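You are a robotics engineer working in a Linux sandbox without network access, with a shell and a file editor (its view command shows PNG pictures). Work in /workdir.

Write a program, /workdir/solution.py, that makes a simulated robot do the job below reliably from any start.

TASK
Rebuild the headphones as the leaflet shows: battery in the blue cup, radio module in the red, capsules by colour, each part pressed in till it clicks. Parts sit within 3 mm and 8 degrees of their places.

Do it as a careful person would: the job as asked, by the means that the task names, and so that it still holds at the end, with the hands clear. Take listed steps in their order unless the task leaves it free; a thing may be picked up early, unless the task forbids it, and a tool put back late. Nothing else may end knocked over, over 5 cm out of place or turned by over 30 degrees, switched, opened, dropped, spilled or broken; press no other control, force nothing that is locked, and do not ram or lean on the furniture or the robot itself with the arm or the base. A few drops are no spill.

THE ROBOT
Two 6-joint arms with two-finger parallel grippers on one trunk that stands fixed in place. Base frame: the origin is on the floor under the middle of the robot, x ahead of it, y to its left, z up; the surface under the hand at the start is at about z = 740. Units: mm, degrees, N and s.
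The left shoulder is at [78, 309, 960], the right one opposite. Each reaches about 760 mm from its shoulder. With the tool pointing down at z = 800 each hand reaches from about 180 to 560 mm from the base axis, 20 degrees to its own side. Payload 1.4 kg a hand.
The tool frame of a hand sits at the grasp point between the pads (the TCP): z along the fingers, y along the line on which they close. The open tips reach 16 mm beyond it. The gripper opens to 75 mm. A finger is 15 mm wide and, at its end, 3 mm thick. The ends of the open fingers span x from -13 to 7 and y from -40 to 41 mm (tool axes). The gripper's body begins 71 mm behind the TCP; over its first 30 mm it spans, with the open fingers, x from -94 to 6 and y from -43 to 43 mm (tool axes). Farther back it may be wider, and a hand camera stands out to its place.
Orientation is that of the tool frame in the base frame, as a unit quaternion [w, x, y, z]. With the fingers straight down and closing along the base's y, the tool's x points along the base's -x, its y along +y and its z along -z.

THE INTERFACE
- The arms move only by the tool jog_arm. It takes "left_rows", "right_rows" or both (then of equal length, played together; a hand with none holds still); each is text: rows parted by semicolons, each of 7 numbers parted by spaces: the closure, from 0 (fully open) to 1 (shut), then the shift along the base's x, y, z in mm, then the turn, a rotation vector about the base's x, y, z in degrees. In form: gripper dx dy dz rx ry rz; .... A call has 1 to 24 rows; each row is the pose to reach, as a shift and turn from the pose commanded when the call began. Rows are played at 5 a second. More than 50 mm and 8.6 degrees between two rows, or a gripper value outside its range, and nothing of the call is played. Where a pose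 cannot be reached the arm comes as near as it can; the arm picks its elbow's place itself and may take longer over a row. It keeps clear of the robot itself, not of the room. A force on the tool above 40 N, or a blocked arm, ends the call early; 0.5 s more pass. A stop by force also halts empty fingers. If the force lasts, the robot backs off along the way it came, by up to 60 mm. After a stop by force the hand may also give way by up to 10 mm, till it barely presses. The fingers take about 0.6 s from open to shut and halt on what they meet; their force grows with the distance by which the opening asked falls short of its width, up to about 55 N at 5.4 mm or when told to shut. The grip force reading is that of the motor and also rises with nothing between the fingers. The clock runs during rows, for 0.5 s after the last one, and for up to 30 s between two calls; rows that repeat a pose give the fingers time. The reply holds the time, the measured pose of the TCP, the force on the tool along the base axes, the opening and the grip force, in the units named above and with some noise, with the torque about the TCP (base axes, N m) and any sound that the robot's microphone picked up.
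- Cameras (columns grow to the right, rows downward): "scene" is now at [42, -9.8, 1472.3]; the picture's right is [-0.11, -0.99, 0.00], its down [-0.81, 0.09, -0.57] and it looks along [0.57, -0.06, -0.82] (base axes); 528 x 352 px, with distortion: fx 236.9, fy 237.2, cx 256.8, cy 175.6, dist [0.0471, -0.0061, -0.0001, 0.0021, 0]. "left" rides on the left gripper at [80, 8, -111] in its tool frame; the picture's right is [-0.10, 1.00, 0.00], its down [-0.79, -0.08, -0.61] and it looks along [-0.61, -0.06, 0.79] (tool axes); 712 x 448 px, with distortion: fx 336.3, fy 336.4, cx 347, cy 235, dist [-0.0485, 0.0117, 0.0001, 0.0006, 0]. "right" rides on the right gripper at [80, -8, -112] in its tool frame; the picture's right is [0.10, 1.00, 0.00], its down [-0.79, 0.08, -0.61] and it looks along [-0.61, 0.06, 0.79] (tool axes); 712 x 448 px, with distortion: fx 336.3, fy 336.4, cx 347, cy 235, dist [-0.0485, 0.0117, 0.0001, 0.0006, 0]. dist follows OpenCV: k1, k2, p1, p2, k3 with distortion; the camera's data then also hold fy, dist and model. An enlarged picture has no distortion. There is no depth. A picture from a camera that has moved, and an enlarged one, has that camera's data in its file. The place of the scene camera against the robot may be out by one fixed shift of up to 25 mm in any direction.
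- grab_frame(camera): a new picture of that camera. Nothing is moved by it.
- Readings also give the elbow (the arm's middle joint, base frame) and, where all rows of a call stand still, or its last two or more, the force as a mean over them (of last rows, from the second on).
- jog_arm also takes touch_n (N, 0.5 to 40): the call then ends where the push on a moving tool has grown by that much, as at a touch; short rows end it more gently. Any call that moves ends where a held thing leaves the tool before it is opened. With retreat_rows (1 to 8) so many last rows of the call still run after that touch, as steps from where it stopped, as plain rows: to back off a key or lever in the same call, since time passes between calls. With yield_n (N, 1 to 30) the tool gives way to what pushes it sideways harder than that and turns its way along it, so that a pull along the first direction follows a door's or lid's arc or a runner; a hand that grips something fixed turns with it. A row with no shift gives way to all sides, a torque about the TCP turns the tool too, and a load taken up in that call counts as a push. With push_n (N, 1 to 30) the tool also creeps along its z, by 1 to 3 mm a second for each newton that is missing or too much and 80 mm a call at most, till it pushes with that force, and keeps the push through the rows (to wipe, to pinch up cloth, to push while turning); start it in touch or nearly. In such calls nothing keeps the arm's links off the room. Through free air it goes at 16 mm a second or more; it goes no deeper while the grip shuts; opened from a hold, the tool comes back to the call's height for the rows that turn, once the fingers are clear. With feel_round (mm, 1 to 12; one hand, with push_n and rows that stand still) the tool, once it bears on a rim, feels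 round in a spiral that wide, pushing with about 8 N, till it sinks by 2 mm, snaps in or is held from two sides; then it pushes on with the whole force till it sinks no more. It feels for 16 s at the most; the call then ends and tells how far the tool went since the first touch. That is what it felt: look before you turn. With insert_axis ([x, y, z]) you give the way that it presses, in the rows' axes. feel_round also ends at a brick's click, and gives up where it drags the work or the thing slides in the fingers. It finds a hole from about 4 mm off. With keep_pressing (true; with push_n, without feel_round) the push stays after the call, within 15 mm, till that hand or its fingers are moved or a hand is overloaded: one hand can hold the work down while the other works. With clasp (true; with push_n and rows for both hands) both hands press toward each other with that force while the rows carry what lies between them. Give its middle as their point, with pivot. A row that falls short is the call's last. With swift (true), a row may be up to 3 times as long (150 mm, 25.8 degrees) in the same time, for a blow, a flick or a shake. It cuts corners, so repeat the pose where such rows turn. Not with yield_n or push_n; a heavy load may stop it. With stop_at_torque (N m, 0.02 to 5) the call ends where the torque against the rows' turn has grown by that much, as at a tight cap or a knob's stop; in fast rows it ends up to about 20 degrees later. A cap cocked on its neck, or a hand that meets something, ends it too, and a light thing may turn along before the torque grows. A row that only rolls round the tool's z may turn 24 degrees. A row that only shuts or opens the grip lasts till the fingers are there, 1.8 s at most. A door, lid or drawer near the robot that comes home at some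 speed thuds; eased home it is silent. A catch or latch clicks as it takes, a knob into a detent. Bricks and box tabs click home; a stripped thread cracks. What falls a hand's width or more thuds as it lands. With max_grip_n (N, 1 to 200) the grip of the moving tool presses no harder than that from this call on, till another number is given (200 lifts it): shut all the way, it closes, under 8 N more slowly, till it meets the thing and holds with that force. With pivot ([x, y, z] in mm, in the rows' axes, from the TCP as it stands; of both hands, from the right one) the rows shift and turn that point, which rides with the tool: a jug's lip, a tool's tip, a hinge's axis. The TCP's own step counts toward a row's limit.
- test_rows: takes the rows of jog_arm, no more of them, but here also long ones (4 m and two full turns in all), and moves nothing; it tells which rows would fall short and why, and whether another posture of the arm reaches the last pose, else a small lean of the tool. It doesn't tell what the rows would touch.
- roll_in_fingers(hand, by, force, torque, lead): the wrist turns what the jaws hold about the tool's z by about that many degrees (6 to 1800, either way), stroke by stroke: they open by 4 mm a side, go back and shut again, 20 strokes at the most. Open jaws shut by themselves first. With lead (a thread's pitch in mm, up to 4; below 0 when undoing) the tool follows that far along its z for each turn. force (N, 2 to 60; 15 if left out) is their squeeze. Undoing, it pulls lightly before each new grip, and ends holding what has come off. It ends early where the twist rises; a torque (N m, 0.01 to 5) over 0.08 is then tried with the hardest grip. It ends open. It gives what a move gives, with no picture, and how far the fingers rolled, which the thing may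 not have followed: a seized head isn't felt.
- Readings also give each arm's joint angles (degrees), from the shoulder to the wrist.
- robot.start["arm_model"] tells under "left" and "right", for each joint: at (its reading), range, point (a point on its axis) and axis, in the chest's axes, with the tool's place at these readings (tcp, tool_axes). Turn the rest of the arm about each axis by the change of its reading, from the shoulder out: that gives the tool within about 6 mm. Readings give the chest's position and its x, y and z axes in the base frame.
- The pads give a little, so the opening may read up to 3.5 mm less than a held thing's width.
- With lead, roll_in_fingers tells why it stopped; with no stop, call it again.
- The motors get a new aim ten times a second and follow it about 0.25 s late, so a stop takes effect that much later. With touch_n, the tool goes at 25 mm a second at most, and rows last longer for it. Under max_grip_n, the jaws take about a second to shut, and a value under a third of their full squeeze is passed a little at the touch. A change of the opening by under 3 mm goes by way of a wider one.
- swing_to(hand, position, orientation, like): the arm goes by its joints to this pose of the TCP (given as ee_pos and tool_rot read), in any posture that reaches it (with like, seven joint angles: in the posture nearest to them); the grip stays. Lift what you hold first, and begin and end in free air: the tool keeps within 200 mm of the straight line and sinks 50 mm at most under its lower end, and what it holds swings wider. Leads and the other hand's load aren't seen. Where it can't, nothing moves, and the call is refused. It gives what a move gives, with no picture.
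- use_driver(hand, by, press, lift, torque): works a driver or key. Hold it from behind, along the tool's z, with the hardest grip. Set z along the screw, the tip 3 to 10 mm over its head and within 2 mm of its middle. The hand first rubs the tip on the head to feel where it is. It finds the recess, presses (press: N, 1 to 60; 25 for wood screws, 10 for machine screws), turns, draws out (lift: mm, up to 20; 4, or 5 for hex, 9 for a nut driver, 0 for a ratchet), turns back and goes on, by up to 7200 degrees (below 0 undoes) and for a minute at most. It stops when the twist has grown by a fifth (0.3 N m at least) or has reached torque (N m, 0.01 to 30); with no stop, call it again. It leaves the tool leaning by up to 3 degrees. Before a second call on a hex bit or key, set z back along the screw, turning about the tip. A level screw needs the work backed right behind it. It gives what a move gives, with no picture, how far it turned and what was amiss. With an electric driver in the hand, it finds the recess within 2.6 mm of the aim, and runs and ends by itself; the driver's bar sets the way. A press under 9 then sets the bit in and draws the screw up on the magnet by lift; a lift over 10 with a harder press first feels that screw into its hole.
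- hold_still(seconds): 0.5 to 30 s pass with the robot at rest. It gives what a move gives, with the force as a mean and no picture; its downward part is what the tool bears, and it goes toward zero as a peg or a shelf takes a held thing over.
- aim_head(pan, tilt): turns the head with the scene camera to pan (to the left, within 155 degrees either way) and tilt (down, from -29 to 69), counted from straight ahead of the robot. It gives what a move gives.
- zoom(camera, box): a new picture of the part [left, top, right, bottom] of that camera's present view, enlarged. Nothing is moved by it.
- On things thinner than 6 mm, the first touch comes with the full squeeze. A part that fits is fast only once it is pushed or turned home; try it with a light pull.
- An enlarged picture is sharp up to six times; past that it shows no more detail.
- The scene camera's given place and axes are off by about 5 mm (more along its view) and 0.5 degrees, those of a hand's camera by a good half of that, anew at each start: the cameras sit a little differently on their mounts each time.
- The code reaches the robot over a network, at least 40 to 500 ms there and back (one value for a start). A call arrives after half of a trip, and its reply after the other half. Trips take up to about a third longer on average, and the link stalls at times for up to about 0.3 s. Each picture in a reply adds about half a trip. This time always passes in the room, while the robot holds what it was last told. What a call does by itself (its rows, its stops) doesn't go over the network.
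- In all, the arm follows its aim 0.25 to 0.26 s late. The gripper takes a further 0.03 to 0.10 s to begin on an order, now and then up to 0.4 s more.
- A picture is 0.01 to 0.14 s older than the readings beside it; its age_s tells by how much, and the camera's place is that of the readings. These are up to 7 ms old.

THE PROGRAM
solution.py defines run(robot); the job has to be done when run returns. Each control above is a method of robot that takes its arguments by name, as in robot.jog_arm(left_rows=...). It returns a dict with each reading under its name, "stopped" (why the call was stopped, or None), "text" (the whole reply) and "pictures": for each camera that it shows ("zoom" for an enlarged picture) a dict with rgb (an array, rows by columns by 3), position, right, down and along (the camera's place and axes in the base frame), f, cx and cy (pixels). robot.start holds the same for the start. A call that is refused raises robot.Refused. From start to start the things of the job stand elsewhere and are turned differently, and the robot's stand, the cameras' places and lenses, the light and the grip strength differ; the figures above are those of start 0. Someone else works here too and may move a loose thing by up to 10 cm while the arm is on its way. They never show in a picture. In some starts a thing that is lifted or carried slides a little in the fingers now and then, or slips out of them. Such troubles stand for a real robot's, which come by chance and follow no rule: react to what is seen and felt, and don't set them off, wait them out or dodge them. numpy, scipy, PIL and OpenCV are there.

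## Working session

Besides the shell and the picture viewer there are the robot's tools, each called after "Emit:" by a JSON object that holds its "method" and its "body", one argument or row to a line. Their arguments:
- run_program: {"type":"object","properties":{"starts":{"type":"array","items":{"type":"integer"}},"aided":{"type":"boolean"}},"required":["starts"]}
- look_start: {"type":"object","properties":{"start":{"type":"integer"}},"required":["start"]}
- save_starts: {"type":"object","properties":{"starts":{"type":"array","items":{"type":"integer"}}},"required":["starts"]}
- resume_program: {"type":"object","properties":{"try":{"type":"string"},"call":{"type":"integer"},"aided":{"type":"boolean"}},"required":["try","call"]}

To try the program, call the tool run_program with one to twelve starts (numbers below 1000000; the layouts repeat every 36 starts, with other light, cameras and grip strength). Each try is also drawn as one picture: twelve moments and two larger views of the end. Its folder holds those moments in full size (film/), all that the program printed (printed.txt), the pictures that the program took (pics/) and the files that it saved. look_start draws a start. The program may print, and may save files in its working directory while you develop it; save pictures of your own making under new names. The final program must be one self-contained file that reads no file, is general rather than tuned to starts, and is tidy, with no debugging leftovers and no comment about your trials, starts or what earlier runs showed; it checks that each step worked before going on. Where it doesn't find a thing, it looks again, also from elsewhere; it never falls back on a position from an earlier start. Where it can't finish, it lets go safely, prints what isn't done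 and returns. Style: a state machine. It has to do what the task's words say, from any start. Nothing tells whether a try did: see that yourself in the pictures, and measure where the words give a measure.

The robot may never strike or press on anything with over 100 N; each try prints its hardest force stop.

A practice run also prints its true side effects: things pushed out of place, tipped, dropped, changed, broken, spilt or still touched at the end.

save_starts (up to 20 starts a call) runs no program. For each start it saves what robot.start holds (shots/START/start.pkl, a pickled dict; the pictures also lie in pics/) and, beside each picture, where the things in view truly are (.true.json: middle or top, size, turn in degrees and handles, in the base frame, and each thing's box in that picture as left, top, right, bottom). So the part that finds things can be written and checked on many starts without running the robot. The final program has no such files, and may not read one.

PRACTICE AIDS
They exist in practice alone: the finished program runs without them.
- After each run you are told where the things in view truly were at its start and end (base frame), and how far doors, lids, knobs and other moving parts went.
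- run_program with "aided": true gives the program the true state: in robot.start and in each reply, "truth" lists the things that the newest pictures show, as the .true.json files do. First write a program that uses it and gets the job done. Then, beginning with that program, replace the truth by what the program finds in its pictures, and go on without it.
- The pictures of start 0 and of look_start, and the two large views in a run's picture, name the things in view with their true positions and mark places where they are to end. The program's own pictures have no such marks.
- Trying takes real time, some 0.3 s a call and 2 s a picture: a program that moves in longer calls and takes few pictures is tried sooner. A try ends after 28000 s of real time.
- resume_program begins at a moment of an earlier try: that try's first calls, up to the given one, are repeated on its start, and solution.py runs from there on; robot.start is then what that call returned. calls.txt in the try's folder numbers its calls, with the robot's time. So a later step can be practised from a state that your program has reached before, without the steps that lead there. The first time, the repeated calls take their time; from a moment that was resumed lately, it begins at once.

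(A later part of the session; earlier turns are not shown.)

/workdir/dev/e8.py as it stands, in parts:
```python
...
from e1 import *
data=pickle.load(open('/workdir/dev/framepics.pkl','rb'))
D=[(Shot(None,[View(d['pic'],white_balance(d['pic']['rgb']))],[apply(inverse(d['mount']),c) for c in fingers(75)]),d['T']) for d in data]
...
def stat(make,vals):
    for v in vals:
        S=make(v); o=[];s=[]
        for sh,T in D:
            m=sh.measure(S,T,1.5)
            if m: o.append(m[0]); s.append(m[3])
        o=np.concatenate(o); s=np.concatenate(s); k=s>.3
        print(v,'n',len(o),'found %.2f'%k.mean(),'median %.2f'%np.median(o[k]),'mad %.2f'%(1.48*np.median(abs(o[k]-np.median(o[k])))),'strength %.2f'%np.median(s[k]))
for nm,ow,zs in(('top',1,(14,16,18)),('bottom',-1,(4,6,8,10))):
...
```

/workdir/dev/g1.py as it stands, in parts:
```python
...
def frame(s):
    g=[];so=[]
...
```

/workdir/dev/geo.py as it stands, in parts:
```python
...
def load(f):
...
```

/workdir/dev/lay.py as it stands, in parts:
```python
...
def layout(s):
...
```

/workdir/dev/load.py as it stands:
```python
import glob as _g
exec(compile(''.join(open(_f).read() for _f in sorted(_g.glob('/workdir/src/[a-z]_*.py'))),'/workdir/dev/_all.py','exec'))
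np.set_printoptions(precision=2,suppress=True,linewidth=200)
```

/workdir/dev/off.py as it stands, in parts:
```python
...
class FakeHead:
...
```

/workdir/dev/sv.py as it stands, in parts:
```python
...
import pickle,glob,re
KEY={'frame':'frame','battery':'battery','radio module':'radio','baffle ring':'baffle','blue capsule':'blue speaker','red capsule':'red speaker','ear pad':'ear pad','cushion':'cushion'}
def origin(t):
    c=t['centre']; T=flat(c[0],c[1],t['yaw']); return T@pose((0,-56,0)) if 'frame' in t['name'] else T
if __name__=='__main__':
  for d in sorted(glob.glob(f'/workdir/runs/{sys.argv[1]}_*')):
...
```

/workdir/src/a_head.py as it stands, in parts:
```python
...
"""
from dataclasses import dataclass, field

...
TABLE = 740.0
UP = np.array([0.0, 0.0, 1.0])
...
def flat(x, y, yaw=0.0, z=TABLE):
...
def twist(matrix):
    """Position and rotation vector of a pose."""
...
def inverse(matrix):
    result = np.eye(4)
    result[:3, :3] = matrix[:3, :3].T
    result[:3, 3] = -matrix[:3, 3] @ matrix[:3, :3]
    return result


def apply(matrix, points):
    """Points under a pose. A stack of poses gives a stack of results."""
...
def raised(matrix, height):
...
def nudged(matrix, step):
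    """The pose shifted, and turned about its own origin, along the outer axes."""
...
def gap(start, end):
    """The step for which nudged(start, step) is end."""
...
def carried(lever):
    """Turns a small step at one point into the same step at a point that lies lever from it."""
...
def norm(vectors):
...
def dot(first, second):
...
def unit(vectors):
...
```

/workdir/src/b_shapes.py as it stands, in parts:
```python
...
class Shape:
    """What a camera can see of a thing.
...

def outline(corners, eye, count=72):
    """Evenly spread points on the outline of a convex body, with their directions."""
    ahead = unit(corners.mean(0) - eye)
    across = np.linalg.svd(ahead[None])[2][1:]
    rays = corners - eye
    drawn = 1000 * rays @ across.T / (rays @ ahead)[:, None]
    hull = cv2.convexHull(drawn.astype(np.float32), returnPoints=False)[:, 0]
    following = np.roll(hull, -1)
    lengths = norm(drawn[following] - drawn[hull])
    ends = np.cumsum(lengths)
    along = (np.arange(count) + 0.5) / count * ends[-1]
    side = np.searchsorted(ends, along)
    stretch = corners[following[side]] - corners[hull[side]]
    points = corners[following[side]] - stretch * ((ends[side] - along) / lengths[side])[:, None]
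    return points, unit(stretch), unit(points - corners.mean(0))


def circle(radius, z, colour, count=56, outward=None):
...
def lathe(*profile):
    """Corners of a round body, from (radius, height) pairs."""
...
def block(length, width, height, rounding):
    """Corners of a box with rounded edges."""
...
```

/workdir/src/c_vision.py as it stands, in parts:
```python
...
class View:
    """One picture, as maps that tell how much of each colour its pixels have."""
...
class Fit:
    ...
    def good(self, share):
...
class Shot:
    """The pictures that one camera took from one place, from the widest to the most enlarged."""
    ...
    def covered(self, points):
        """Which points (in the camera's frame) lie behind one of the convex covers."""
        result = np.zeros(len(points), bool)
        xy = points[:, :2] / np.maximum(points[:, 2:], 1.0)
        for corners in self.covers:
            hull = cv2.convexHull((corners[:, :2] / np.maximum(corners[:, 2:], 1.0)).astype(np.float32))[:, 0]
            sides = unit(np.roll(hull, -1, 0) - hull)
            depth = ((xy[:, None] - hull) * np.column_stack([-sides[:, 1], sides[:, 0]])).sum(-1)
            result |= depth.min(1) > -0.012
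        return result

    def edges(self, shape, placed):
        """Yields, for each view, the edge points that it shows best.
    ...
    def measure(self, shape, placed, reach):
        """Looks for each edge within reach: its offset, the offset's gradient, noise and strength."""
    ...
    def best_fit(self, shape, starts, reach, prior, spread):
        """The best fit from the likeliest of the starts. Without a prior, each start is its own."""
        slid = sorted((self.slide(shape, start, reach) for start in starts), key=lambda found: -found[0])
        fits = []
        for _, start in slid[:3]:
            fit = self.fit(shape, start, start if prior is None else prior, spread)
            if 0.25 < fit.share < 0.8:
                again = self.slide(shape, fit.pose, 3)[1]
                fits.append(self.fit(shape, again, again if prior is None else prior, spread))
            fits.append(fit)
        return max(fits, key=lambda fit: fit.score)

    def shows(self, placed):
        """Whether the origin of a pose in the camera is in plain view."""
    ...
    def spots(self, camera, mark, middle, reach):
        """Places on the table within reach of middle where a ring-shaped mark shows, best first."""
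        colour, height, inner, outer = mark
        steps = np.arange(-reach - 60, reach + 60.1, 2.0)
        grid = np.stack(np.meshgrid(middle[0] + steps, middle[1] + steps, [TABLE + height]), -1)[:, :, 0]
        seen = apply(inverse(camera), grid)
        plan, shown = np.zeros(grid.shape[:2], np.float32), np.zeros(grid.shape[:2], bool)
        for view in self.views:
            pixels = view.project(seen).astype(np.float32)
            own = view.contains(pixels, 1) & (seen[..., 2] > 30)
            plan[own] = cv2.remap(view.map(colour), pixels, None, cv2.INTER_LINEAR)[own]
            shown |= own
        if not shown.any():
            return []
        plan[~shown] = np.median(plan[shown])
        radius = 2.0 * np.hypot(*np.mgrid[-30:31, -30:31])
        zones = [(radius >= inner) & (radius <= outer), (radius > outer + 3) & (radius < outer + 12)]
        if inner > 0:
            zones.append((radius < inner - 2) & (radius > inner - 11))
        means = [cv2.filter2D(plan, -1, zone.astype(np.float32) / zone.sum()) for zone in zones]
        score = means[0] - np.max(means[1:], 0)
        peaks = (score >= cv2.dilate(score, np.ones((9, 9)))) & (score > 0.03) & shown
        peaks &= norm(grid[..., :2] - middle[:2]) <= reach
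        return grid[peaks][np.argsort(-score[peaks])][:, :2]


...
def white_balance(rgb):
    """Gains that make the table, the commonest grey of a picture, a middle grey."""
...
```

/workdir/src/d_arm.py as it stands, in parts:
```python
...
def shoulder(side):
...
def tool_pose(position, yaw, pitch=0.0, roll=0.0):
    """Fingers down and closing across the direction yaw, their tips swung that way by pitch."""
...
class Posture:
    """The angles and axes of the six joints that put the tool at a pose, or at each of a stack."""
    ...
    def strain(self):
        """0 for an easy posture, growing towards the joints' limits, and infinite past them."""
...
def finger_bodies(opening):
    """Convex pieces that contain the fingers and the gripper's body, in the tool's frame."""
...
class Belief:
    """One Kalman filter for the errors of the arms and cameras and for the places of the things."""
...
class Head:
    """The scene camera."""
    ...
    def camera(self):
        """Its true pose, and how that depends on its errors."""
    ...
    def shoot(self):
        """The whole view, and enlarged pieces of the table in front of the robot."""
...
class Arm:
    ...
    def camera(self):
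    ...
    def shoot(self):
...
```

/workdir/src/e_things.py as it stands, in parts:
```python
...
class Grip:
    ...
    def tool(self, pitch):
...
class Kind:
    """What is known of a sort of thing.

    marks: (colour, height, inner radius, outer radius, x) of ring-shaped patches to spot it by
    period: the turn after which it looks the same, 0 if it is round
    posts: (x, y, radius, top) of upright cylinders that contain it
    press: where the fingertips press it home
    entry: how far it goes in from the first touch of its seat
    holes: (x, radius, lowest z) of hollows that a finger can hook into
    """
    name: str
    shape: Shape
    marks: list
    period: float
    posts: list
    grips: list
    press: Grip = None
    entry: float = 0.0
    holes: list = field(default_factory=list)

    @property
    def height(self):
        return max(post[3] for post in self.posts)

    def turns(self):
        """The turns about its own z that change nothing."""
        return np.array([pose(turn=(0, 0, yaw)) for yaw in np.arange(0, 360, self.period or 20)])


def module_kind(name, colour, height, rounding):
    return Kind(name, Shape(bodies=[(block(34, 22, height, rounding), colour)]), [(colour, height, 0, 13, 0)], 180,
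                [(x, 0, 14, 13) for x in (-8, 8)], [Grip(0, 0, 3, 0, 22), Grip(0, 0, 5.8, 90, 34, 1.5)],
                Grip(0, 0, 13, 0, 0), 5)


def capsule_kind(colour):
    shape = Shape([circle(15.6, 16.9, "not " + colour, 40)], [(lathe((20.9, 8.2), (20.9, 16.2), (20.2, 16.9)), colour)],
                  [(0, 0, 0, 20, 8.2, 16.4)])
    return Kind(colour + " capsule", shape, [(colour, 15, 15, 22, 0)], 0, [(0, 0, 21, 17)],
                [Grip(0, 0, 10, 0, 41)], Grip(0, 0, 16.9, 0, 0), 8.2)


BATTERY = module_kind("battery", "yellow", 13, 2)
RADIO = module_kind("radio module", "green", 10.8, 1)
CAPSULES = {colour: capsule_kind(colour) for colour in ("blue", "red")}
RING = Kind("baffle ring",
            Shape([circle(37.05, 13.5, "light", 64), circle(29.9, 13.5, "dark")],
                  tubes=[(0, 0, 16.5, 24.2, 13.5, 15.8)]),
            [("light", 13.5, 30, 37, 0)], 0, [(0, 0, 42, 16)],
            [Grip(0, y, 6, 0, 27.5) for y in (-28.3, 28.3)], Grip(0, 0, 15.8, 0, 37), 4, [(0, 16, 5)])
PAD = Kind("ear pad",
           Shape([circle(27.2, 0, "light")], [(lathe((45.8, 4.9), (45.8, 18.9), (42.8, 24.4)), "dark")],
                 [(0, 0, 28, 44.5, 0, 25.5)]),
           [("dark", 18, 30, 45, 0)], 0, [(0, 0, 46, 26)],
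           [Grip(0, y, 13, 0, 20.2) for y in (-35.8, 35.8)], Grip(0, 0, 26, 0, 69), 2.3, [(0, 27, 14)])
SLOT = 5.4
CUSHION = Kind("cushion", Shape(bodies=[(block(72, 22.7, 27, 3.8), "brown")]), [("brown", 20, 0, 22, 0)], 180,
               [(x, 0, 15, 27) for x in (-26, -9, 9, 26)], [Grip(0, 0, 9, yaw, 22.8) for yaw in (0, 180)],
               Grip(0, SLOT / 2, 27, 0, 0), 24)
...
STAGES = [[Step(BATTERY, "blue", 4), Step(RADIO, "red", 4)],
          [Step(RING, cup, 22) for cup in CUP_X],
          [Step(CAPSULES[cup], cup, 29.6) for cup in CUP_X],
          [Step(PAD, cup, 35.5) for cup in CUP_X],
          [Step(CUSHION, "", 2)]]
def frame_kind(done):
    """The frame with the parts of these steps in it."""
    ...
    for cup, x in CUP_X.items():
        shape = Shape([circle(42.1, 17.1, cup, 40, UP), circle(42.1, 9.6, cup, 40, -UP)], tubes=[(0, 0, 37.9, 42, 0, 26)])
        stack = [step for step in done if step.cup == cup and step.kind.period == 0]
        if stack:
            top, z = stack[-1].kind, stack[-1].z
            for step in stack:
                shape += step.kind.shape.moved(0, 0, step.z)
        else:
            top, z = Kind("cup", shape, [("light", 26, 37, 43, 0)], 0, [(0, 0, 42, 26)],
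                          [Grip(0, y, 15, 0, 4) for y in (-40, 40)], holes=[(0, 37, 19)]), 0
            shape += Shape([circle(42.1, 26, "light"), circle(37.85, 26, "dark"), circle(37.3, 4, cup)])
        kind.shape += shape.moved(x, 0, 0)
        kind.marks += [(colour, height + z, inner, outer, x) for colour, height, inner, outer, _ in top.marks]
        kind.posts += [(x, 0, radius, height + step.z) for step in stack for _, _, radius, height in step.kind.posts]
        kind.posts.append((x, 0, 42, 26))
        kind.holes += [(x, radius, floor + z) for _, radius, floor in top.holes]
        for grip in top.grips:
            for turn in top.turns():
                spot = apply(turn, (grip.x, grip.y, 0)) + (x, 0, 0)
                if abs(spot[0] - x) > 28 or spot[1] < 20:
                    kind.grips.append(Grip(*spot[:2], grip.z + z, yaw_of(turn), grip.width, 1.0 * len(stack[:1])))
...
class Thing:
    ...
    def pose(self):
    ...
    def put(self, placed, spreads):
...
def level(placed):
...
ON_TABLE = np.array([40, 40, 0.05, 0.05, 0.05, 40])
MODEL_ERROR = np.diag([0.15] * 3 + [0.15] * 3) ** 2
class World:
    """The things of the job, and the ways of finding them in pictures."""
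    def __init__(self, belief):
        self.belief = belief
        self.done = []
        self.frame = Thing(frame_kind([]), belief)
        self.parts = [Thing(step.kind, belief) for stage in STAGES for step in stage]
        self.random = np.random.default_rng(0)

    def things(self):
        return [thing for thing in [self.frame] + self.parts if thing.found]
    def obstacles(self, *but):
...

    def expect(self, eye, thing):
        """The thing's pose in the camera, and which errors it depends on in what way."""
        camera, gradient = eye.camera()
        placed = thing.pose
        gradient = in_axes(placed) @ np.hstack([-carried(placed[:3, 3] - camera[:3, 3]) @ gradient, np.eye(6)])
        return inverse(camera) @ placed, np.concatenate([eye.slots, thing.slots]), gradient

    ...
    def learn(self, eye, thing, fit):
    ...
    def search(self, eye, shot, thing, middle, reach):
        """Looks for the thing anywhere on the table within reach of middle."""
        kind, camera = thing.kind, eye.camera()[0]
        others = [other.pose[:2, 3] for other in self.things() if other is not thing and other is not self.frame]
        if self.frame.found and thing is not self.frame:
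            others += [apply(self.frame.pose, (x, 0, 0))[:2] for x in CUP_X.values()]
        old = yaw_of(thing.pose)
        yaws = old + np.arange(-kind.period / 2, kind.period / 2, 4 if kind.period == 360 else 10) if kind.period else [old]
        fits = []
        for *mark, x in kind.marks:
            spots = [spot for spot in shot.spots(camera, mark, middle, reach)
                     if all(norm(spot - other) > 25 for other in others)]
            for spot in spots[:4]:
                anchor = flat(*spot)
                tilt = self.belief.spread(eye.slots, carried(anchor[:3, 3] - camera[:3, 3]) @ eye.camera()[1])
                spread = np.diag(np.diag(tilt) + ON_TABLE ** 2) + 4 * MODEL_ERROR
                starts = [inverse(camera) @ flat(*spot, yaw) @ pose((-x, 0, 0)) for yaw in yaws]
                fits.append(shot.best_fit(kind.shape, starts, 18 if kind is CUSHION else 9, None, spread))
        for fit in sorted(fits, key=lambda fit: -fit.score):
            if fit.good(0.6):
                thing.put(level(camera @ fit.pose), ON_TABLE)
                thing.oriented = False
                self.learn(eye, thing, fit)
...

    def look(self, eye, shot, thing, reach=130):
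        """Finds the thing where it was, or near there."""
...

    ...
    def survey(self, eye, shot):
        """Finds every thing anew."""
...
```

View /workdir/a.png

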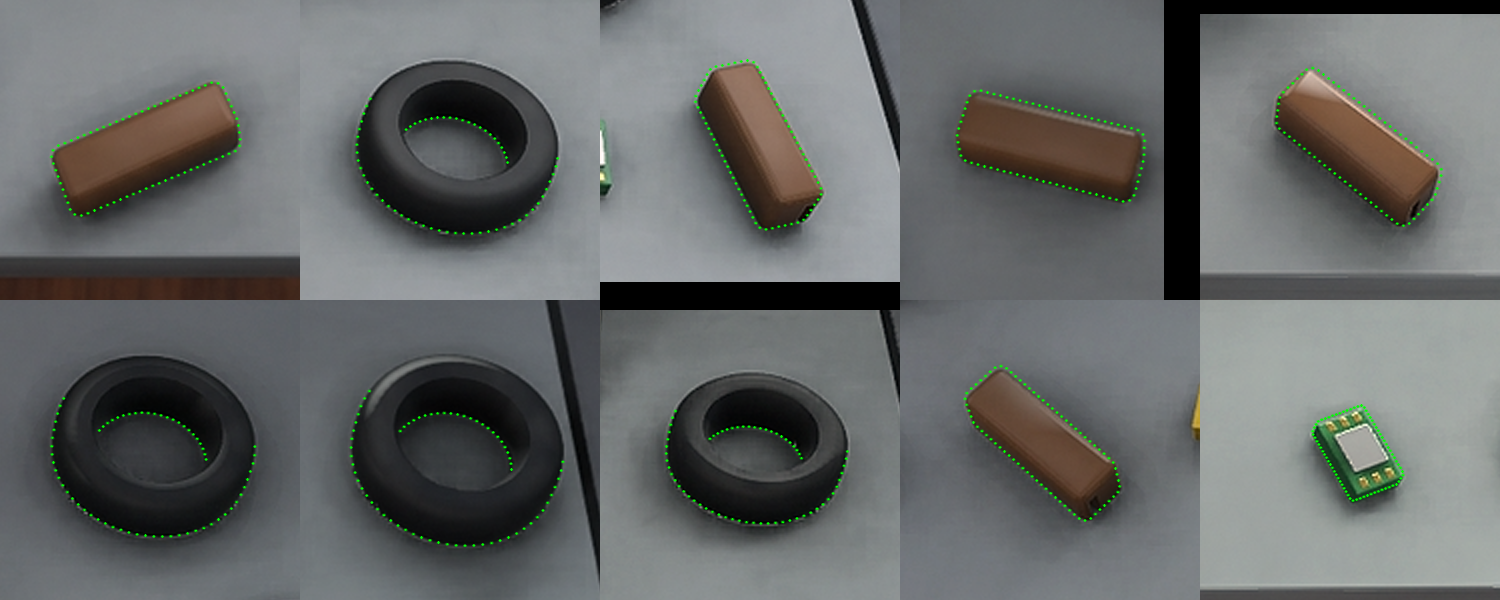

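```bash
cd /workdir/dev; cat > c1.py <<'E'
from off import *
from lay import layout
from sv import KEY,origin
from scipy.optimize import least_squares
data=pickle.load(open('/workdir/dev/framepics.pkl','rb'))
for t in layout(0):
    if any(k in t['name'] for k in KEY.values()): print(t['name'],t['size'],t['centre'][2],end='; ')
print()
MODELS={
 'battery':(lambda p:Shape(bodies=[(block(*p),'yellow')]),[34,22,13,2]),
 'radio module':(lambda p:Shape(bodies=[(block(*p),'green')]),[34,22,10.8,1]),
 'cushion':(lambda p:Shape(bodies=[(block(*p),'brown')]),[72,22,26,3.8]),
 'ear pad':(lambda p:Shape([circle(p[0],0,'light')],[(lathe((p[1],p[2]),(p[1],p[3]),(p[4],p[5])),'dark')],[(0,0,28,42,0,25.5)]),[27.2,45.8,4.9,18.9,42.8,24.4]),
 'blue capsule':(lambda p:Shape([circle(p[0],p[1],'not blue',40)],[(lathe((p[2],p[3]),(p[2],p[4]-.7),(p[2]-.7,p[4])),'blue')]),[15.6,16.9,20.9,8.2,16.9]),
 'red capsule':(lambda p:Shape([circle(p[0],p[1],'not red',40)],[(lathe((p[2],p[3]),(p[2],p[4]-.7),(p[2]-.7,p[4])),'red')]),[15.6,16.9,20.9,8.2,16.9]),
 'baffle ring':(lambda p:Shape([circle(p[0],p[2],'light',64),circle(p[1],p[2],'dark')]),[37.05,29.9,13.5]),
}
L={s:layout(s) for s in(0,5,7)}
for name,(mk,p) in MODELS.items():
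    p=np.array(p,float); obs=[]
    for d in data:
        sh=Shot([View(d['pic'],white_balance(d['pic']['rgb']))],[apply(inverse(d['mount']),c) for c in finger_bodies(75)])
        W=origin([t for t in L[d['st']] if 'frame' in t['name']][0])
        for t in L[d['st']]:
            if KEY[name] in t['name']:
                X=d['T']@inverse(W)@origin(t)
                if sh.shows(X) and norm(X[:3,3])<330: obs.append([sh,X,X])
    sp=np.diag([2,2,.7,.3,.3,2])**2
    for it in range(3):
        S=mk(p); H=np.eye(len(p))/.7**2; b=np.zeros(len(p)); sh_=[]; rs=[]
        for o in obs:
            sh,X,X0=o; f=sh.best_fit(S,[X],3,X0,sp); o[1]=f.pose; sh_.append(f.share)
            if f.share<.4: continue
            off,g,n,st=sh.measure(S,f.pose,1.0); base=list(sh.edges(S,f.pose))[0]; cols=[]
            for k in range(len(p)):
                q=p.copy(); q[k]+=.02; e=list(sh.edges(mk(q),f.pose))[0]
                if len(e[2])!=len(base[2]): break
                cols.append(((e[2]-base[2])*base[3]).sum(1)/base[5]/.02)
            if len(cols)<len(p): continue
            A=np.clip(np.array(cols).T,-1.5,1.5); w=(st>.3)/(4*n**2)/(1+(off/.5)**2)**2; rs.append(off[st>.3])
            Hg=np.linalg.inv(g.T@(g*w[:,None])+np.linalg.inv(sp)); C=A.T@(g*w[:,None]); gg=g.T@(w*off)-np.linalg.inv(sp)@twist(inverse(X0)@f.pose)
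            H+=A.T@(A*w[:,None])-C@Hg@C.T; b+=A.T@(w*off)-C@Hg@gg
        p+=np.linalg.solve(H,b)
    print(name,len(obs),p,'share',np.percentile(sh_,[10,50]),'mad %.2f'%(1.48*np.median(abs(np.concatenate(rs)))))
E
python3 c1.py
```

```text
bare headphone frame [210.0, 196.0, 26.0] 753.0; headphone battery [34.0, 22.0, 13.0] 746.0; radio module [34.0, 22.0, 13.0] 746.0; baffle ring [84.0, 84.0, 16.0] 748.0; blue speaker capsule [42.0, 42.0, 17.0] 748.0; ear pad [93.0, 93.0, 26.0] 753.0; baffle ring [84.0, 84.0, 16.0] 748.0; red speaker capsule [42.0, 42.0, 17.0] 748.0; ear pad [93.0, 93.0, 26.0] 753.0; headband cushion [72.0, 23.0, 27.0] 753.0; 
battery 26 [34.01 22.29 13.67  2.49] share [0.83 0.97] mad 0.15
radio module 40 [34.11 21.98 11.73  2.4 ] share [0.69 0.79] mad 0.18
cushion 31 [71.79 22.32 26.34  4.38] share [0.79 0.94] mad 0.12
ear pad 10 [26.44 46.    3.85 19.09 42.93 24.12] share [0.88 0.95] mad 0.15
blue capsule 17 [15.93 16.96 20.85  8.34 16.97] share [0.9  0.97] mad 0.17
red capsule 3 [15.42 17.46 20.64  8.39 17.33] share [0.74 0.84] mad 0.24
baffle ring 21 [37.06 29.76 13.71] share [1. 1.] mad 0.08
```

```bash
cd /workdir; python3 - <<'E'
import re
s=open('src/e_things.py').read()
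s=s.replace('''def module_kind(name, colour, height, rounding):
    return Kind(name, Shape(bodies=[(block(34, 22, height, rounding), colour)]), [(colour, height, 0, 13, 0)], 180,''','''def module_kind(name, colour, height):
    return Kind(name, Shape(bodies=[(block(34, 22.1, height, 2.3), colour)]), [(colour, 9, 0, 16, 24, 0)], 180,''')
s=s.replace('"yellow", 13, 2)','"yellow", 13.4)').replace('"green", 10.8, 1)','"green", 11.5)')
s=s.replace('circle(15.6, 16.9, "not " + colour, 40)], [(lathe((20.9, 8.2), (20.9, 16.2), (20.2, 16.9)), colour)]','circle(15.7, 17, "not " + colour, 40)], [(lathe((20.8, 8.3), (20.8, 16.3), (20.1, 17)), colour)]')
s=s.replace('(0, 0, 0, 20, 8.2, 16.4)','(0, 0, 0, 19.5, 8.2, 16.4)')
s=s.replace('[(colour, 15, 15, 22, 0)]','[(colour, 14, 15, 22, 26, 0)]')
s=s.replace('circle(37.05, 13.5, "light", 64), circle(29.9, 13.5, "dark")','circle(37.06, 13.6, "light", 64), circle(29.8, 13.6, "dark")')
s=s.replace('[("light", 13.5, 30, 37, 0)]','[("light", 13.5, 30, 37, 40, 0)]')
s=s.replace('circle(27.2, 0, "light")], [(lathe((45.8, 4.9), (45.8, 18.9), (42.8, 24.4))','circle(26.5, 0, "light")], [(lathe((46, 3.9), (46, 19.1), (42.9, 24.2))')
s=s.replace('[(0, 0, 28, 44.5, 0, 25.5)]','[(0, 0, 28, 42, 0, 25.5)]').replace('[("dark", 18, 30, 45, 0)]','[("dark", 13, 30, 45, 53, 0)]')
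s=s.replace('block(72, 22.7, 27, 3.8), "brown")]), [("brown", 20, 0, 22, 0)]','block(71.8, 22.3, 26.4, 4.3), "brown")]), [("brown", 14, 0, 14, 41, 0)]')
s=s.replace('[("light", 26, 37, 43, 0)]','[("light", 26, 37, 43, 46, 0)]')
s=s.replace('''[(colour, height + z, inner, outer, x) for colour, height, inner, outer, _ in top.marks]''','''[(colour, height + z, *radii, x) for colour, height, *radii, _ in top.marks]''')
s=s.replace('marks: (colour, height, inner radius, outer radius, x) of ring-shaped patches to spot it by','marks: ring-shaped patches to spot it by, as (colour, height, inner radius, outer radius,\n        radius at which the surroundings begin, x)')
a=s.index('        fits = []\n        for *mark, x in kind.marks:'); b=s.index('    def look(')
s=s[:a]+'''        drift = self.belief.spread(eye.slots, carried(thing.pose[:3, 3] - camera[:3, 3]) @ gradient)
        spread = np.diag(np.diag(drift) + ON_TABLE ** 2) + 4 * MODEL_ERROR
        starts = []
        for *mark, x in kind.marks:
            spots = [spot for spot in shot.spots(camera, mark, middle, reach)
                     if all(norm(spot - other) > 25 for other in others)]
            starts += [inverse(camera) @ flat(*spot, yaw) @ pose((-x, 0, 0))
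                       for spot in spots[:3 if thing is self.frame else 8] for yaw in yaws]
        if not starts:
            return False
        fit = shot.best_fit(kind.shape, starts, 7.5 if thing is self.frame else 16.5, None, spread)
        if fit.good(0.55):
            thing.put(level(camera @ fit.pose), ON_TABLE)
            thing.oriented = False
            self.learn(eye, thing, fit)
        return fit.good(0.55)

'''+s[b:]
s=s.replace("kind, camera = thing.kind, eye.camera()[0]","kind, (camera, gradient) = thing.kind, eye.camera()")
open('src/e_things.py','w').write(s)
s=open('src/c_vision.py').read()
s=s.replace("colour, height, inner, outer = mark","colour, height, inner, outer, beyond = mark")
s=s.replace("radius = 2.0 * np.hypot(*np.mgrid[-30:31, -30:31])","radius = 2.0 * np.hypot(*np.mgrid[-31:32, -31:32])")
s=s.replace("(radius > outer + 3) & (radius < outer + 12)]","(radius > beyond) & (radius < beyond + 9)]")
s=s.replace('''        score = means[0] - np.max(means[1:], 0)
''','''        around = cv2.filter2D(plan ** 2, -1, zones[1].astype(np.float32) / zones[1].sum()) - means[1] ** 2
        score = means[0] - np.max(means[1:], 0) - 0.5 * np.sqrt(abs(around))
''').replace("(score > 0.03)","(score > 0)")
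open('src/c_vision.py','w').write(s)
E
cat > dev/s2.py <<'E'
from off import *
from lay import layout
from sv import KEY,origin
import time
bf=Shot.best_fit; fs=[]
def best_fit(s,*a):
    f=bf(s,*a); fs.append(f); return f
Shot.best_fit=best_fit
for st in range(12):
    B=Belief(); H=Head(FakeHead(f'/workdir/runs/012_start{st}'),B); W=World(B); shot=H.shoot(); t0=time.time(); fs.clear(); W.survey(H,shot); T=layout(st)
    off=W.frame.pose[:3,3]-origin([t for t in T if 'frame' in t['name']][0])[:3,3]; o=[]
    for p,f in zip([W.frame]+W.parts,fs):
        t=min([t for t in T if KEY[p.kind.name] in t['name']],key=lambda t:norm(origin(t)[:2,3]+off[:2]-p.pose[:2,3]))
        sp=shot.spots(H.camera()[0],p.kind.marks[0][:5],W.frame.pose[:2,3],430); d=norm(sp-apply(p.pose,(p.kind.marks[0][5],0,0))[:2])
        o.append('%s %s %.2f r%d/%.0f'%(p.kind.name[:3],'%.0f'%norm(origin(t)[:2,3]+off[:2]-p.pose[:2,3]) if p.found else 'XX',f.share,d.argmin(),d.min()))
    print(st,' | '.join(o),'%.0fs'%(time.time()-t0))
E
cd dev; python3 s2.py
```

```text
0 fra 0 0.92 r0/1 | bat 1 1.00 r0/1 | rad 1 0.93 r0/5 | baf 2 1.00 r0/0 | baf 1 1.00 r1/0 | blu 1 0.93 r0/0 | red 1 0.95 r0/1 | ear 1 0.96 r1/11 | ear 3 0.89 r7/13 | cus 1 0.93 r4/2 5s
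1 fra 0 0.92 r0/1 | bat 0 0.92 r0/2 | rad 0 0.78 r0/6 | baf 0 1.00 r0/1 | baf 0 1.00 r1/0 | blu 0 0.99 r0/1 | red 1 0.94 r0/1 | ear 1 1.00 r1/13 | ear 2 1.00 r7/14 | cus 1 0.88 r6/2 5s
2 fra 0 0.88 r1/1 | bat 1 0.82 r0/0 | rad 1 0.85 r0/3 | baf 2 1.00 r0/1 | baf 2 1.00 r1/1 | blu 3 0.91 r0/1 | red 2 0.98 r0/1 | ear 3 0.95 r0/11 | ear 2 0.94 r2/11 | cus 1 0.64 r5/3 5s
3 fra 0 0.87 r0/1 | bat 1 1.00 r0/1 | rad 1 0.92 r0/7 | baf 1 1.00 r0/1 | baf 1 1.00 r1/1 | blu 1 0.96 r0/1 | red 1 0.91 r0/1 | ear 1 0.96 r8/14 | ear 1 0.99 r0/13 | cus 0 0.68 r4/1 4s
4 fra 0 0.90 r1/0 | bat 0 0.94 r0/1 | rad 2 0.90 r0/4 | baf 1 1.00 r0/1 | baf 1 1.00 r1/1 | blu 1 0.88 r0/1 | red 2 0.99 r0/1 | ear 2 0.98 r2/10 | ear 2 0.93 r1/12 | cus 2 0.96 r4/1 5s
5 fra 0 0.91 r1/1 | bat 1 1.00 r0/2 | rad 1 0.85 r0/3 | baf 1 1.00 r0/1 | baf 0 1.00 r1/1 | blu 1 0.94 r0/1 | red 1 0.89 r0/1 | ear 2 0.91 r1/11 | ear 0 0.88 r7/11 | cus 2 0.94 r5/1 5s
6 fra 0 0.87 r0/1 | bat 1 0.83 r0/1 | rad 1 0.86 r0/5 | baf 1 1.00 r0/1 | baf 0 1.00 r1/1 | blu 1 0.99 r0/1 | red 0 1.00 r0/1 | ear 2 0.93 r1/13 | ear 1 0.86 r4/14 | cus 1 0.96 r4/2 5s
7 fra 0 0.90 r1/1 | bat 1 0.74 r0/2 | rad 1 0.78 r0/4 | baf 0 1.00 r1/1 | baf 1 1.00 r0/1 | blu 1 0.93 r0/1 | red 1 0.96 r0/1 | ear 1 0.97 r0/11 | ear 1 0.85 r1/11 | cus 2 0.94 r4/0 5s
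8 fra 0 0.90 r0/1 | bat 2 0.94 r0/1 | rad 0 0.90 r0/5 | baf 1 1.00 r0/1 | baf 0 1.00 r1/0 | blu 2 1.00 r0/1 | red 1 0.96 r0/2 | ear 0 0.96 r1/12 | ear 1 0.91 r5/13 | cus 1 0.99 r5/0 5s
9 fra 0 0.92 r1/1 | bat 2 1.00 r0/2 | rad 1 0.92 r0/3 | baf 2 1.00 r0/1 | baf 2 1.00 r1/1 | blu 2 1.00 r0/1 | red 2 0.93 r0/1 | ear 3 0.96 r6/14 | ear 2 0.93 r2/11 | cus 2 0.92 r3/1 5s
10 fra 0 0.88 r1/1 | bat 1 1.00 r0/1 | rad 1 0.71 r0/4 | baf 0 1.00 r0/1 | baf 1 1.00 r1/1 | blu 1 0.91 r0/0 | red 0 0.91 r0/0 | ear 2 0.89 r1/10 | ear 1 0.81 r0/12 | cus 1 0.97 r4/2 5s
11 fra 0 0.91 r0/1 | bat 1 1.00 r0/0 | rad 2 0.81 r0/4 | baf 2 1.00 r0/1 | baf 1 1.00 r1/1 | blu 1 0.97 r0/1 | red 2 0.87 r0/1 | ear 1 0.93 r3/12 | ear 1 0.88 r2/12 | cus 2 0.99 r3/1 4s
```

```bash
cd /workdir; python3 - <<'E'
s=open('src/e_things.py').read()
s=s.replace('[("dark", 13, 30, 45, 53, 0)]','[("dark", 13, 0, 45, 53, 0)]')
s=s.replace('[("brown", 14, 0, 14, 41, 0)], 180,','[("brown", 14, 0, 14, 41, 0)], 360,')
s=s.replace("4 if kind.period == 360 else 10) if kind.period else [old]","4 if thing is self.frame else 12) if kind.period else [old]")
s=s.replace("3 if thing is self.frame else 8]","3 if thing is self.frame else 10]")
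s=s.replace('''    def turns(self):''','''    def hull(self):
        return np.vstack([lathe((radius, 0), (radius, top)) + (x, y, 0) for x, y, radius, top in self.posts])

    def turns(self):''')
s=s.replace('''        self.random = np.random.default_rng(0)
''','''        self.random = np.random.default_rng(0)
        self.ground = np.zeros((0, 2))
''')
s=s.replace('''    def expect(self''','''    def mark_ground(self):
        """Whatever lies between the things as they stand now is table."""
        rims = [apply(thing.pose, thing.kind.hull())[:, :2] for thing in self.things()]
        self.ground = hull_of(np.vstack(rims + [self.ground]))

    def join(self, step, part):
        self.done.append(step)
        self.parts.remove(part)
        self.frame.kind = frame_kind(self.done)

    def expect(self''')
open('src/e_things.py','w').write(s)
s=open('src/c_vision.py').read()
a=s.index("            hull = cv2.convexHull((corners[:, :2]"); b=s.index("        return result\n\n    def edges")
s=s[:a]+"            result |= depth_in(hull_of(corners[:, :2] / np.maximum(corners[:, 2:], 1.0)), xy) > -0.012\n"+s[b:]
open('src/c_vision.py','w').write(s)
s=open('src/b_shapes.py').read()
s=s.replace('''def outline(''','''def hull_of(points):
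    return cv2.convexHull(points.astype(np.float32))[:, 0]


def depth_in(hull, points):
    """How far the points lie inside a flat convex hull."""
    sides = unit(np.roll(hull, -1, 0) - hull)
    return dot(points[..., None, :] - hull, np.column_stack([-sides[:, 1], sides[:, 0]])).min(-1)


def outline(''')
open('src/b_shapes.py','w').write(s)
E
cat > src/f_plan.py <<'E'


# ---------------------------------------------------------------------------- planning

PITCHES = (0, 10, 19, 26, 32)
PLAY = 18.0
HAND_BODY = np.array([(x, y, -74) for x in (-92, -45, 4) for y in (-50, 0, 50)]
                     + [(x, y, z) for x, z in ((72, -96), (98, -116)) for y in (-20, 20)] + [(40, 0, -105)], float)
DETOUR = 14.0


def room(points, posts):
    """The least distance of a set of points from the posts, for each set of a stack."""
    if not len(posts):
        return np.full(points.shape[:-2], 99.0)
    aside = norm(points[..., None, :2] - posts[:, :2]) - posts[:, 2]
    return np.maximum(aside, points[..., None, 2] - posts[:, 3]).min((-1, -2))


def spacing(posts, others):
    """The least gap, seen from above, between posts (or each set of a stack) and other posts."""
    if not len(others):
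        return np.full(posts.shape[:-2], 99.0)
    return (norm(posts[..., None, :2] - others[:, :2]) - posts[..., None, 2] - others[:, 2]).min((-1, -2))


def hand_costs(side, tools, opening=None, loose=None, posts=None):
    """How awkward each tool pose is. The fingers keep off the loose posts, the rest off all posts."""
    costs = np.maximum(Posture(side, tools).strain(), Posture(side, raised(tools, 45)).strain())
    if posts is not None:
        able = np.isfinite(costs)
        body = apply(tools[able], HAND_BODY)
        fingers = apply(tools[able], np.vstack(finger_bodies(opening)[:4]))
        least = np.min([room(fingers, loose) + 7, room(body, posts), body[..., 2].min(-1) - TABLE - 12], 0)
        costs[able] += np.where(least > 6, (np.clip(20 - least, 0, None) / 6) ** 2, np.inf)
    return costs


class Holds:
    """All the ways of holding a kind of thing: tools[turn, hold], in the thing's frame."""

    def __init__(self, kind, grips=None):
        ways = [(grip, pitch) for grip in grips or kind.grips for pitch in PITCHES]
        self.grips, self.turns = [grip for grip, _ in ways], kind.turns()
        self.tools = self.turns[:, None] @ np.array([grip.tool(pitch) for grip, pitch in ways])
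        self.own = np.array([grip.cost + (pitch / 17) ** 2 for grip, pitch in ways])
        self.opening = max(grip.width for grip in self.grips) + PLAY

    def costs(self, places, loose=None, posts=None):
        """costs[..., side, turn, hold] at a place or at each of a stack."""
        tools = places[..., None, None, :, :] @ self.tools
        return np.stack([hand_costs(side, tools, self.opening, loose, posts) for side in SIDES], -3)

    def transfer(self, sources, goals):
        """The least cost of a transfer, from the costs at both ends. Detours count in steps of DETOUR."""
        goals = goals.min(-2)
        direct = (sources.min(-2) + goals + self.own).min((-1, -2))
        return np.where(np.isfinite(direct), np.minimum(direct, DETOUR - 4),
                        np.where(np.isfinite(goals.min((-1, -2))), DETOUR, 2 * DETOUR))


@dataclass
class Move:
    """One hand's handling of a thing.

    hold: the tool's pose in the thing's frame
    goal: where the thing goes; in the frame's frame if it is the seat of a step
    """
    side: str
    thing: Thing
    width: float
    hold: np.ndarray
    goal: np.ndarray = None
    step: Step = None
    lifted: bool = True


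def between(start, end, count=8):
    """Poses of a thing on its way over the table."""
    return np.array([nudged(start, gap(start, end) * share) for share in np.linspace(0, 1, count)])


class Planner:
    def __init__(self, world):
        self.world = world

    def costs_at(self, holds, thing, place, seated=False):
        """The costs of the holds with the thing at this place, given what stands around."""
        world = self.world
        loose = world.obstacles(thing)
        posts = np.vstack([loose, thing.posts(place)])
        if seated:
            loose = loose[norm(loose[:, :2] - place[:2, 3]) > 56]
        return holds.costs(place, loose, posts)

    def transfer(self, thing, goal, step=None):
        """The best way of taking a part to a goal with one grip, or None."""
        holds = Holds(thing.kind)
        place = self.world.frame.pose @ goal if step else goal
        source, target = self.costs_at(holds, thing, thing.pose), self.costs_at(holds, thing, place, bool(step))
        total = source.min(1) + target.min(1) + holds.own
        side, hold = np.unravel_index(total.argmin(), total.shape)
        if np.isfinite(total[side, hold]):
            first, last = source[side, :, hold].argmin(), target[side, :, hold].argmin()
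            return Move(list(SIDES)[side], thing, holds.grips[hold].width, holds.tools[first, hold],
                        goal @ holds.turns[last] @ inverse(holds.turns[first]), step)

    def press(self, part, step, side):
        """A way of pressing a part that lies on its seat, if possible with this hand."""
        holds = Holds(part.kind, [part.kind.press])
        total = self.costs_at(holds, part, self.world.frame.pose @ step.seat, True) + holds.own
        total[list(SIDES).index(side)] -= 4
        side, turn, hold = np.unravel_index(total.argmin(), total.shape)
        if np.isfinite(total.min()):
            return Move(list(SIDES)[side], part, part.kind.press.width, holds.tools[turn, hold], step.seat, step)

    def outlook(self, steps, frames):
        """For each pose of the frame, the cost of each step and the part that suits the first."""
        costs, chosen = [], []
        for kind in dict.fromkeys(step.kind for step in steps):
            holds, own = Holds(kind), [step for step in steps if step.kind is kind]
            parts = [part for part in self.world.parts if part.kind is kind and part.found]
            seats = [holds.costs(frames @ step.seat) for step in own]
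            table = np.array([[holds.transfer(holds.costs(part.pose), seat) for seat in seats] for part in parts])
            if len(parts) == 0:
                costs += [np.zeros(len(frames))] * len(own)
            elif len(parts) == len(own) == 2:
                crossed = table[0, 1] + table[1, 0] < table[0, 0] + table[1, 1]
                costs += [np.where(crossed, table[1 - i, i], table[i, i]) for i in range(2)]
                chosen.append(parts[int(crossed[0])])
            else:
                costs += list(table[0])
                chosen.append(parts[0])
        return np.array(costs), chosen[0]

    def free_places(self, thing, places, margin):
        """Those of the places where the thing stands on known ground, clear of the others."""
        posts = thing.posts(places)
        grounded = (depth_in(self.world.ground, posts[..., :2]) - posts[..., 2]).min(-1) > -5
        return places[grounded & (spacing(posts, self.world.obstacles(thing)) > margin)]

    def relay(self, part, step):
        """A transfer of the part to a place from which it can be taken to its seat, or None."""
        world, holds = self.world, Holds(part.kind)
        low, high = world.ground.min(0), world.ground.max(0)
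        places = np.array([flat(*spot) for spot in world.random.uniform((*low, -180), (*high, 180), (500, 3))])
        places = self.free_places(part, places, 25)
        if len(places):
            there = holds.costs(places)
            legs = np.array([holds.transfer(self.costs_at(holds, part, part.pose), there),
                             holds.transfer(self.costs_at(holds, part, world.frame.pose @ step.seat, True), there)])
            crowding = np.clip(70 - spacing(part.posts(places), world.obstacles(part)), 0, None) / 15
            total = np.where(legs.max(0) < DETOUR, legs.sum(0) + crowding, np.inf)
            for best in np.argsort(total)[:8]:
                move = np.isfinite(total[best]) and self.transfer(part, places[best])
                if move:
                    return move

    def shift_frame(self, steps):
        """A move of the frame that helps the first of the steps and most of the others, or None."""
        world, frame = self.world, self.world.frame
        start, middle = frame.pose, pose((0, 56, 0))
        shifts = world.random.uniform((-260, -200, 0, 0, 0, -130), (60, 200, 0, 0, 0, 130), (6000, 6))
        shifts *= world.random.uniform(0.2, 1, (6000, 1))
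        places = np.array([nudged(start @ middle, shift) @ inverse(middle) for shift in shifts])
        places = self.free_places(frame, places, 12)[:400]
        costs = self.outlook(steps, np.array([start, *places]))[0]
        helps = costs[0, 1:] <= costs[0, 0] - 4 if costs[0, 0] > DETOUR else costs[0, 1:] < DETOUR
        scores = np.where(helps, 2 * costs[0, 1:] + 0.5 * costs[1:, 1:].sum(0), np.inf)
        holds, options = Holds(frame.kind), []
        source = self.costs_at(holds, frame, start)
        for index in np.argsort(scores)[:60]:
            if np.isfinite(scores[index]):
                path = between(start @ middle, places[index] @ middle) @ inverse(middle)
                lifted = spacing(frame.posts(path[1:]), world.obstacles(frame)).min() < 6
                total = (source + holds.costs(path).max(0) + self.costs_at(holds, frame, path[-1]) + holds.own)[:, 0]
                side, hold = np.unravel_index(total.argmin(), total.shape)
                effort = norm(gap(start, path[-1])[:3]) / 150 + 10 * lifted + total.min() / 2
                options.append((scores[index] + effort, Move(list(SIDES)[side], frame, holds.grips[hold].width,
                                                             holds.tools[0, hold], path[-1], None, lifted)))
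        score, move = min(options, key=lambda option: option[0], default=(np.inf, None))
        return move if np.isfinite(score) else None

    def pull(self, thing):
        """A way of hooking the shut fingers into a thing that is too far to grip, and drawing it in."""
        world, options = self.world, []
        others, holds = world.obstacles(thing), Holds(thing.kind)
        for (x, radius, floor), side in product(thing.kind.holes, SIDES):
            hole = apply(thing.pose, (x, 0, floor))
            outward = unit((hole - shoulder(side)) * (1, 1, 0))
            bearing = np.degrees(np.arctan2(outward[1], outward[0]))
            ways = list(product((20, 30, 38, 45, 50), (0, 45, -45, 90, -90)))
            tools = np.array([pose(hole + (27 - radius) * outward + 3 * UP, (0, 0, bearing)) @ pose(turn=(0, -lean, 0))
                              @ tool_pose((0, 0, TIP), spin) for lean, spin in ways])
            for veer, length in product((0, 25, -25, 50, -50), (50, 80, 110, 140)):
                shift = pose(-length * apply(pose(turn=(0, 0, veer)), outward))
                path = between(thing.pose, shift @ thing.pose)
                costs = sum(hand_costs(side, where @ tools, 0, others, others) for where in (np.eye(4), shift))
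                costs += np.array([(lean / 20) ** 2 for lean, _ in ways]) + abs(veer) / 25 + length / 100
                then = min((holds.costs(path[-1]) + holds.own).min(), 20)
                crowding = np.clip(20 - spacing(thing.posts(path[2:]), others).min(), 0, None) / 2
                options.append((costs.min() + 2 * then + crowding,
                                Move(side, thing, 0, inverse(thing.pose) @ tools[costs.argmin()], path[-1])))
        score, move = min(options, key=lambda option: option[0], default=(np.inf, None))
        return move if np.isfinite(score) else None

    def can_grip(self, thing):
        return np.isfinite(self.costs_at(Holds(thing.kind), thing, thing.pose).min())

    def next_move(self, steps):
        """The next move towards the first of the steps: the step itself if it can be done."""
        step, frame = steps[0], self.world.frame
        costs, part = self.outlook(steps, frame.pose[None])
        if not self.can_grip(part):
            return self.pull(part)
        move = self.transfer(part, step.seat, step)
        if not move and (costs[1:-1] < DETOUR).all():
            move = self.relay(part, step)
        return move or self.shift_frame(steps) or self.relay(part, step) or self.pull(frame)
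E
sed -i 's/^from dataclasses import dataclass, field/from dataclasses import dataclass, field\nfrom itertools import product/' src/a_head.py
cat > dev/p1.py <<'E'
from off import *
from lay import layout
from sv import KEY,origin
import time
def world(st):
    W=World(Belief()); T=layout(st); used=[]
    for p in [W.frame]+W.parts:
        c=[t for t in T if KEY[p.kind.name] in t['name'] and id(t) not in used]
        if c: used.append(id(c[0])); p.put(origin(c[0]),np.zeros(6))
    W.mark_ground(); return W
def pitch(m): return np.degrees(np.arccos(-m.hold[2,2]))
def sim(st,seed=0,W=None):
    W=W or world(st); P=Planner(W); steps=[s for g in STAGES for s in g]; o=[]; t0=time.time(); rs=np.random.default_rng(seed+st)
    c=[p for p in W.parts if p.kind is CUSHION][0]
    if seed%2: c.put(c.pose@pose(turn=(0,0,180)),np.zeros(6))
    while steps and len(o)<18:
        if not any(p.found for p in W.parts if p.kind is steps[0].kind): steps.pop(0); o.append('missing'); continue
        m=P.next_move(steps)
        if not m: o.append('FAIL'+steps[0].kind.name); break
        if m.step: o.append('%s%d'%(m.side[0],round(pitch(m)))+('x' if m.width==34 else '')); W.join(steps.pop(0),m.thing)
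        else:
            g=gap(m.thing.pose,m.goal); o.append('[%s %s %s%d %d,%d,%d%s]'%('pull' if m.width==0 else 'move',m.thing.kind.name[:5],m.side[0],round(pitch(m)),g[0],g[1],g[5],' LIFT' if m.lifted and m.thing is W.frame else '')); m.thing.put(m.goal,np.zeros(6))
    print(st,' '.join(o),'%.0fs'%(time.time()-t0),flush=True)
if __name__=='__main__':
    for st in range(24): sim(st,st//2)
E
cd dev; python3 p1.py
```

```text
0 l0 r0 l0 r0 l0 r0 l0 r0 [move frame r0 -46,-114,86] r0 2s
1 r0 r0 l0 r0 l0 r0 l32 r0 [move frame r0 10,-19,-107] r0 2s
2 r0 r0 l0 r0 r0 r0 l10 r0 r0 0s
3 r19 [move frame r10 -107,18,-57] r19x l0 r0 l0 r0 l32 [pull ear p r38 -137,-26,0] r10 [move cushi r0 5,-64,58] l32 2s
4 l0 r0 l0 r0 l0 r0 l0 r0 l32 0s
5 l0 r0 l0 r0 l0 r0 l0 r0 [move cushi r0 -27,9,71] l32 0s
6 r10 [move frame r0 -79,-33,-17] r19 l0 r0 l26 r19 l26 r26 r32 2s
7 r10 r0 l0 r0 l0 r0 l0 r26 [move frame l0 -37,39,64] l10 1s
8 l19 r19 l0 r0 l19 r19 [pull ear p l30 -136,29,0] l10 [pull ear p r38 -138,-19,0] r0 [move frame l19 -12,83,77] l10 2s
9 r19 [move frame r10 -154,27,-55] r0 l0 r0 l0 r0 l26 r26 l19 2s
10 r10 r0 l0 r0 r19 r0 l32 r0 [move frame r0 -1,-138,105] r0 2s
11 r19 r0 l26 r0 r26 r0 l26 r26 [move frame r0 -19,-51,-84] r10 1s
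12 r0 l32 r0 l26 r19 r32 r0 l26 [move cushi r0 -30,-107,-154] r0 0s
13 l26x r26x l26 r0 l26 r26 [pull ear p l30 -138,20,0] l26 r32 [move frame r32 -88,-77,93 LIFT] r26 2s
14 r0 r0 l0 r0 l0 r0 l0 r0 [move frame r10 -2,-173,47] r0 2s
15 r10 r0 l0 r0 l0 r0 l0 r0 [move frame r0 10,-11,-81] r10 2s
16 l32 l10 l32 l0 l32 l0 [move ear p r26 -270,60,-47] l32 l0 l26 0s
17 l10 r26 l0 r26 l0 r26 l0 r26 l0 0s
18 [move frame r26 -75,33,45] r0 r26x l0 r26 l0 r26 [pull ear p l30 -109,87,0] l0 [pull ear p r30 -139,-7,0] r26 l26 3s
19 r0 r0 l26 r0 r26 r19 l32 [pull ear p r50 -139,-8,0] r26 [move frame r10 -37,23,-105] r0 2s
20 l10 r10 l0 r0 l0 r0 l32 r19 [move frame l0 -32,93,75] l10 2s
21 l32 r10 l0 r0 r19 r0 l26 r0 [move frame r10 -16,-10,-103] r0 2s
22 l0 r0 l0 r0 l0 r0 l10 r0 [move frame r10 2,-164,118] r0 1s
23 l0 r10 l0 r0 l0 r0 l0 r0 r32 0s
```

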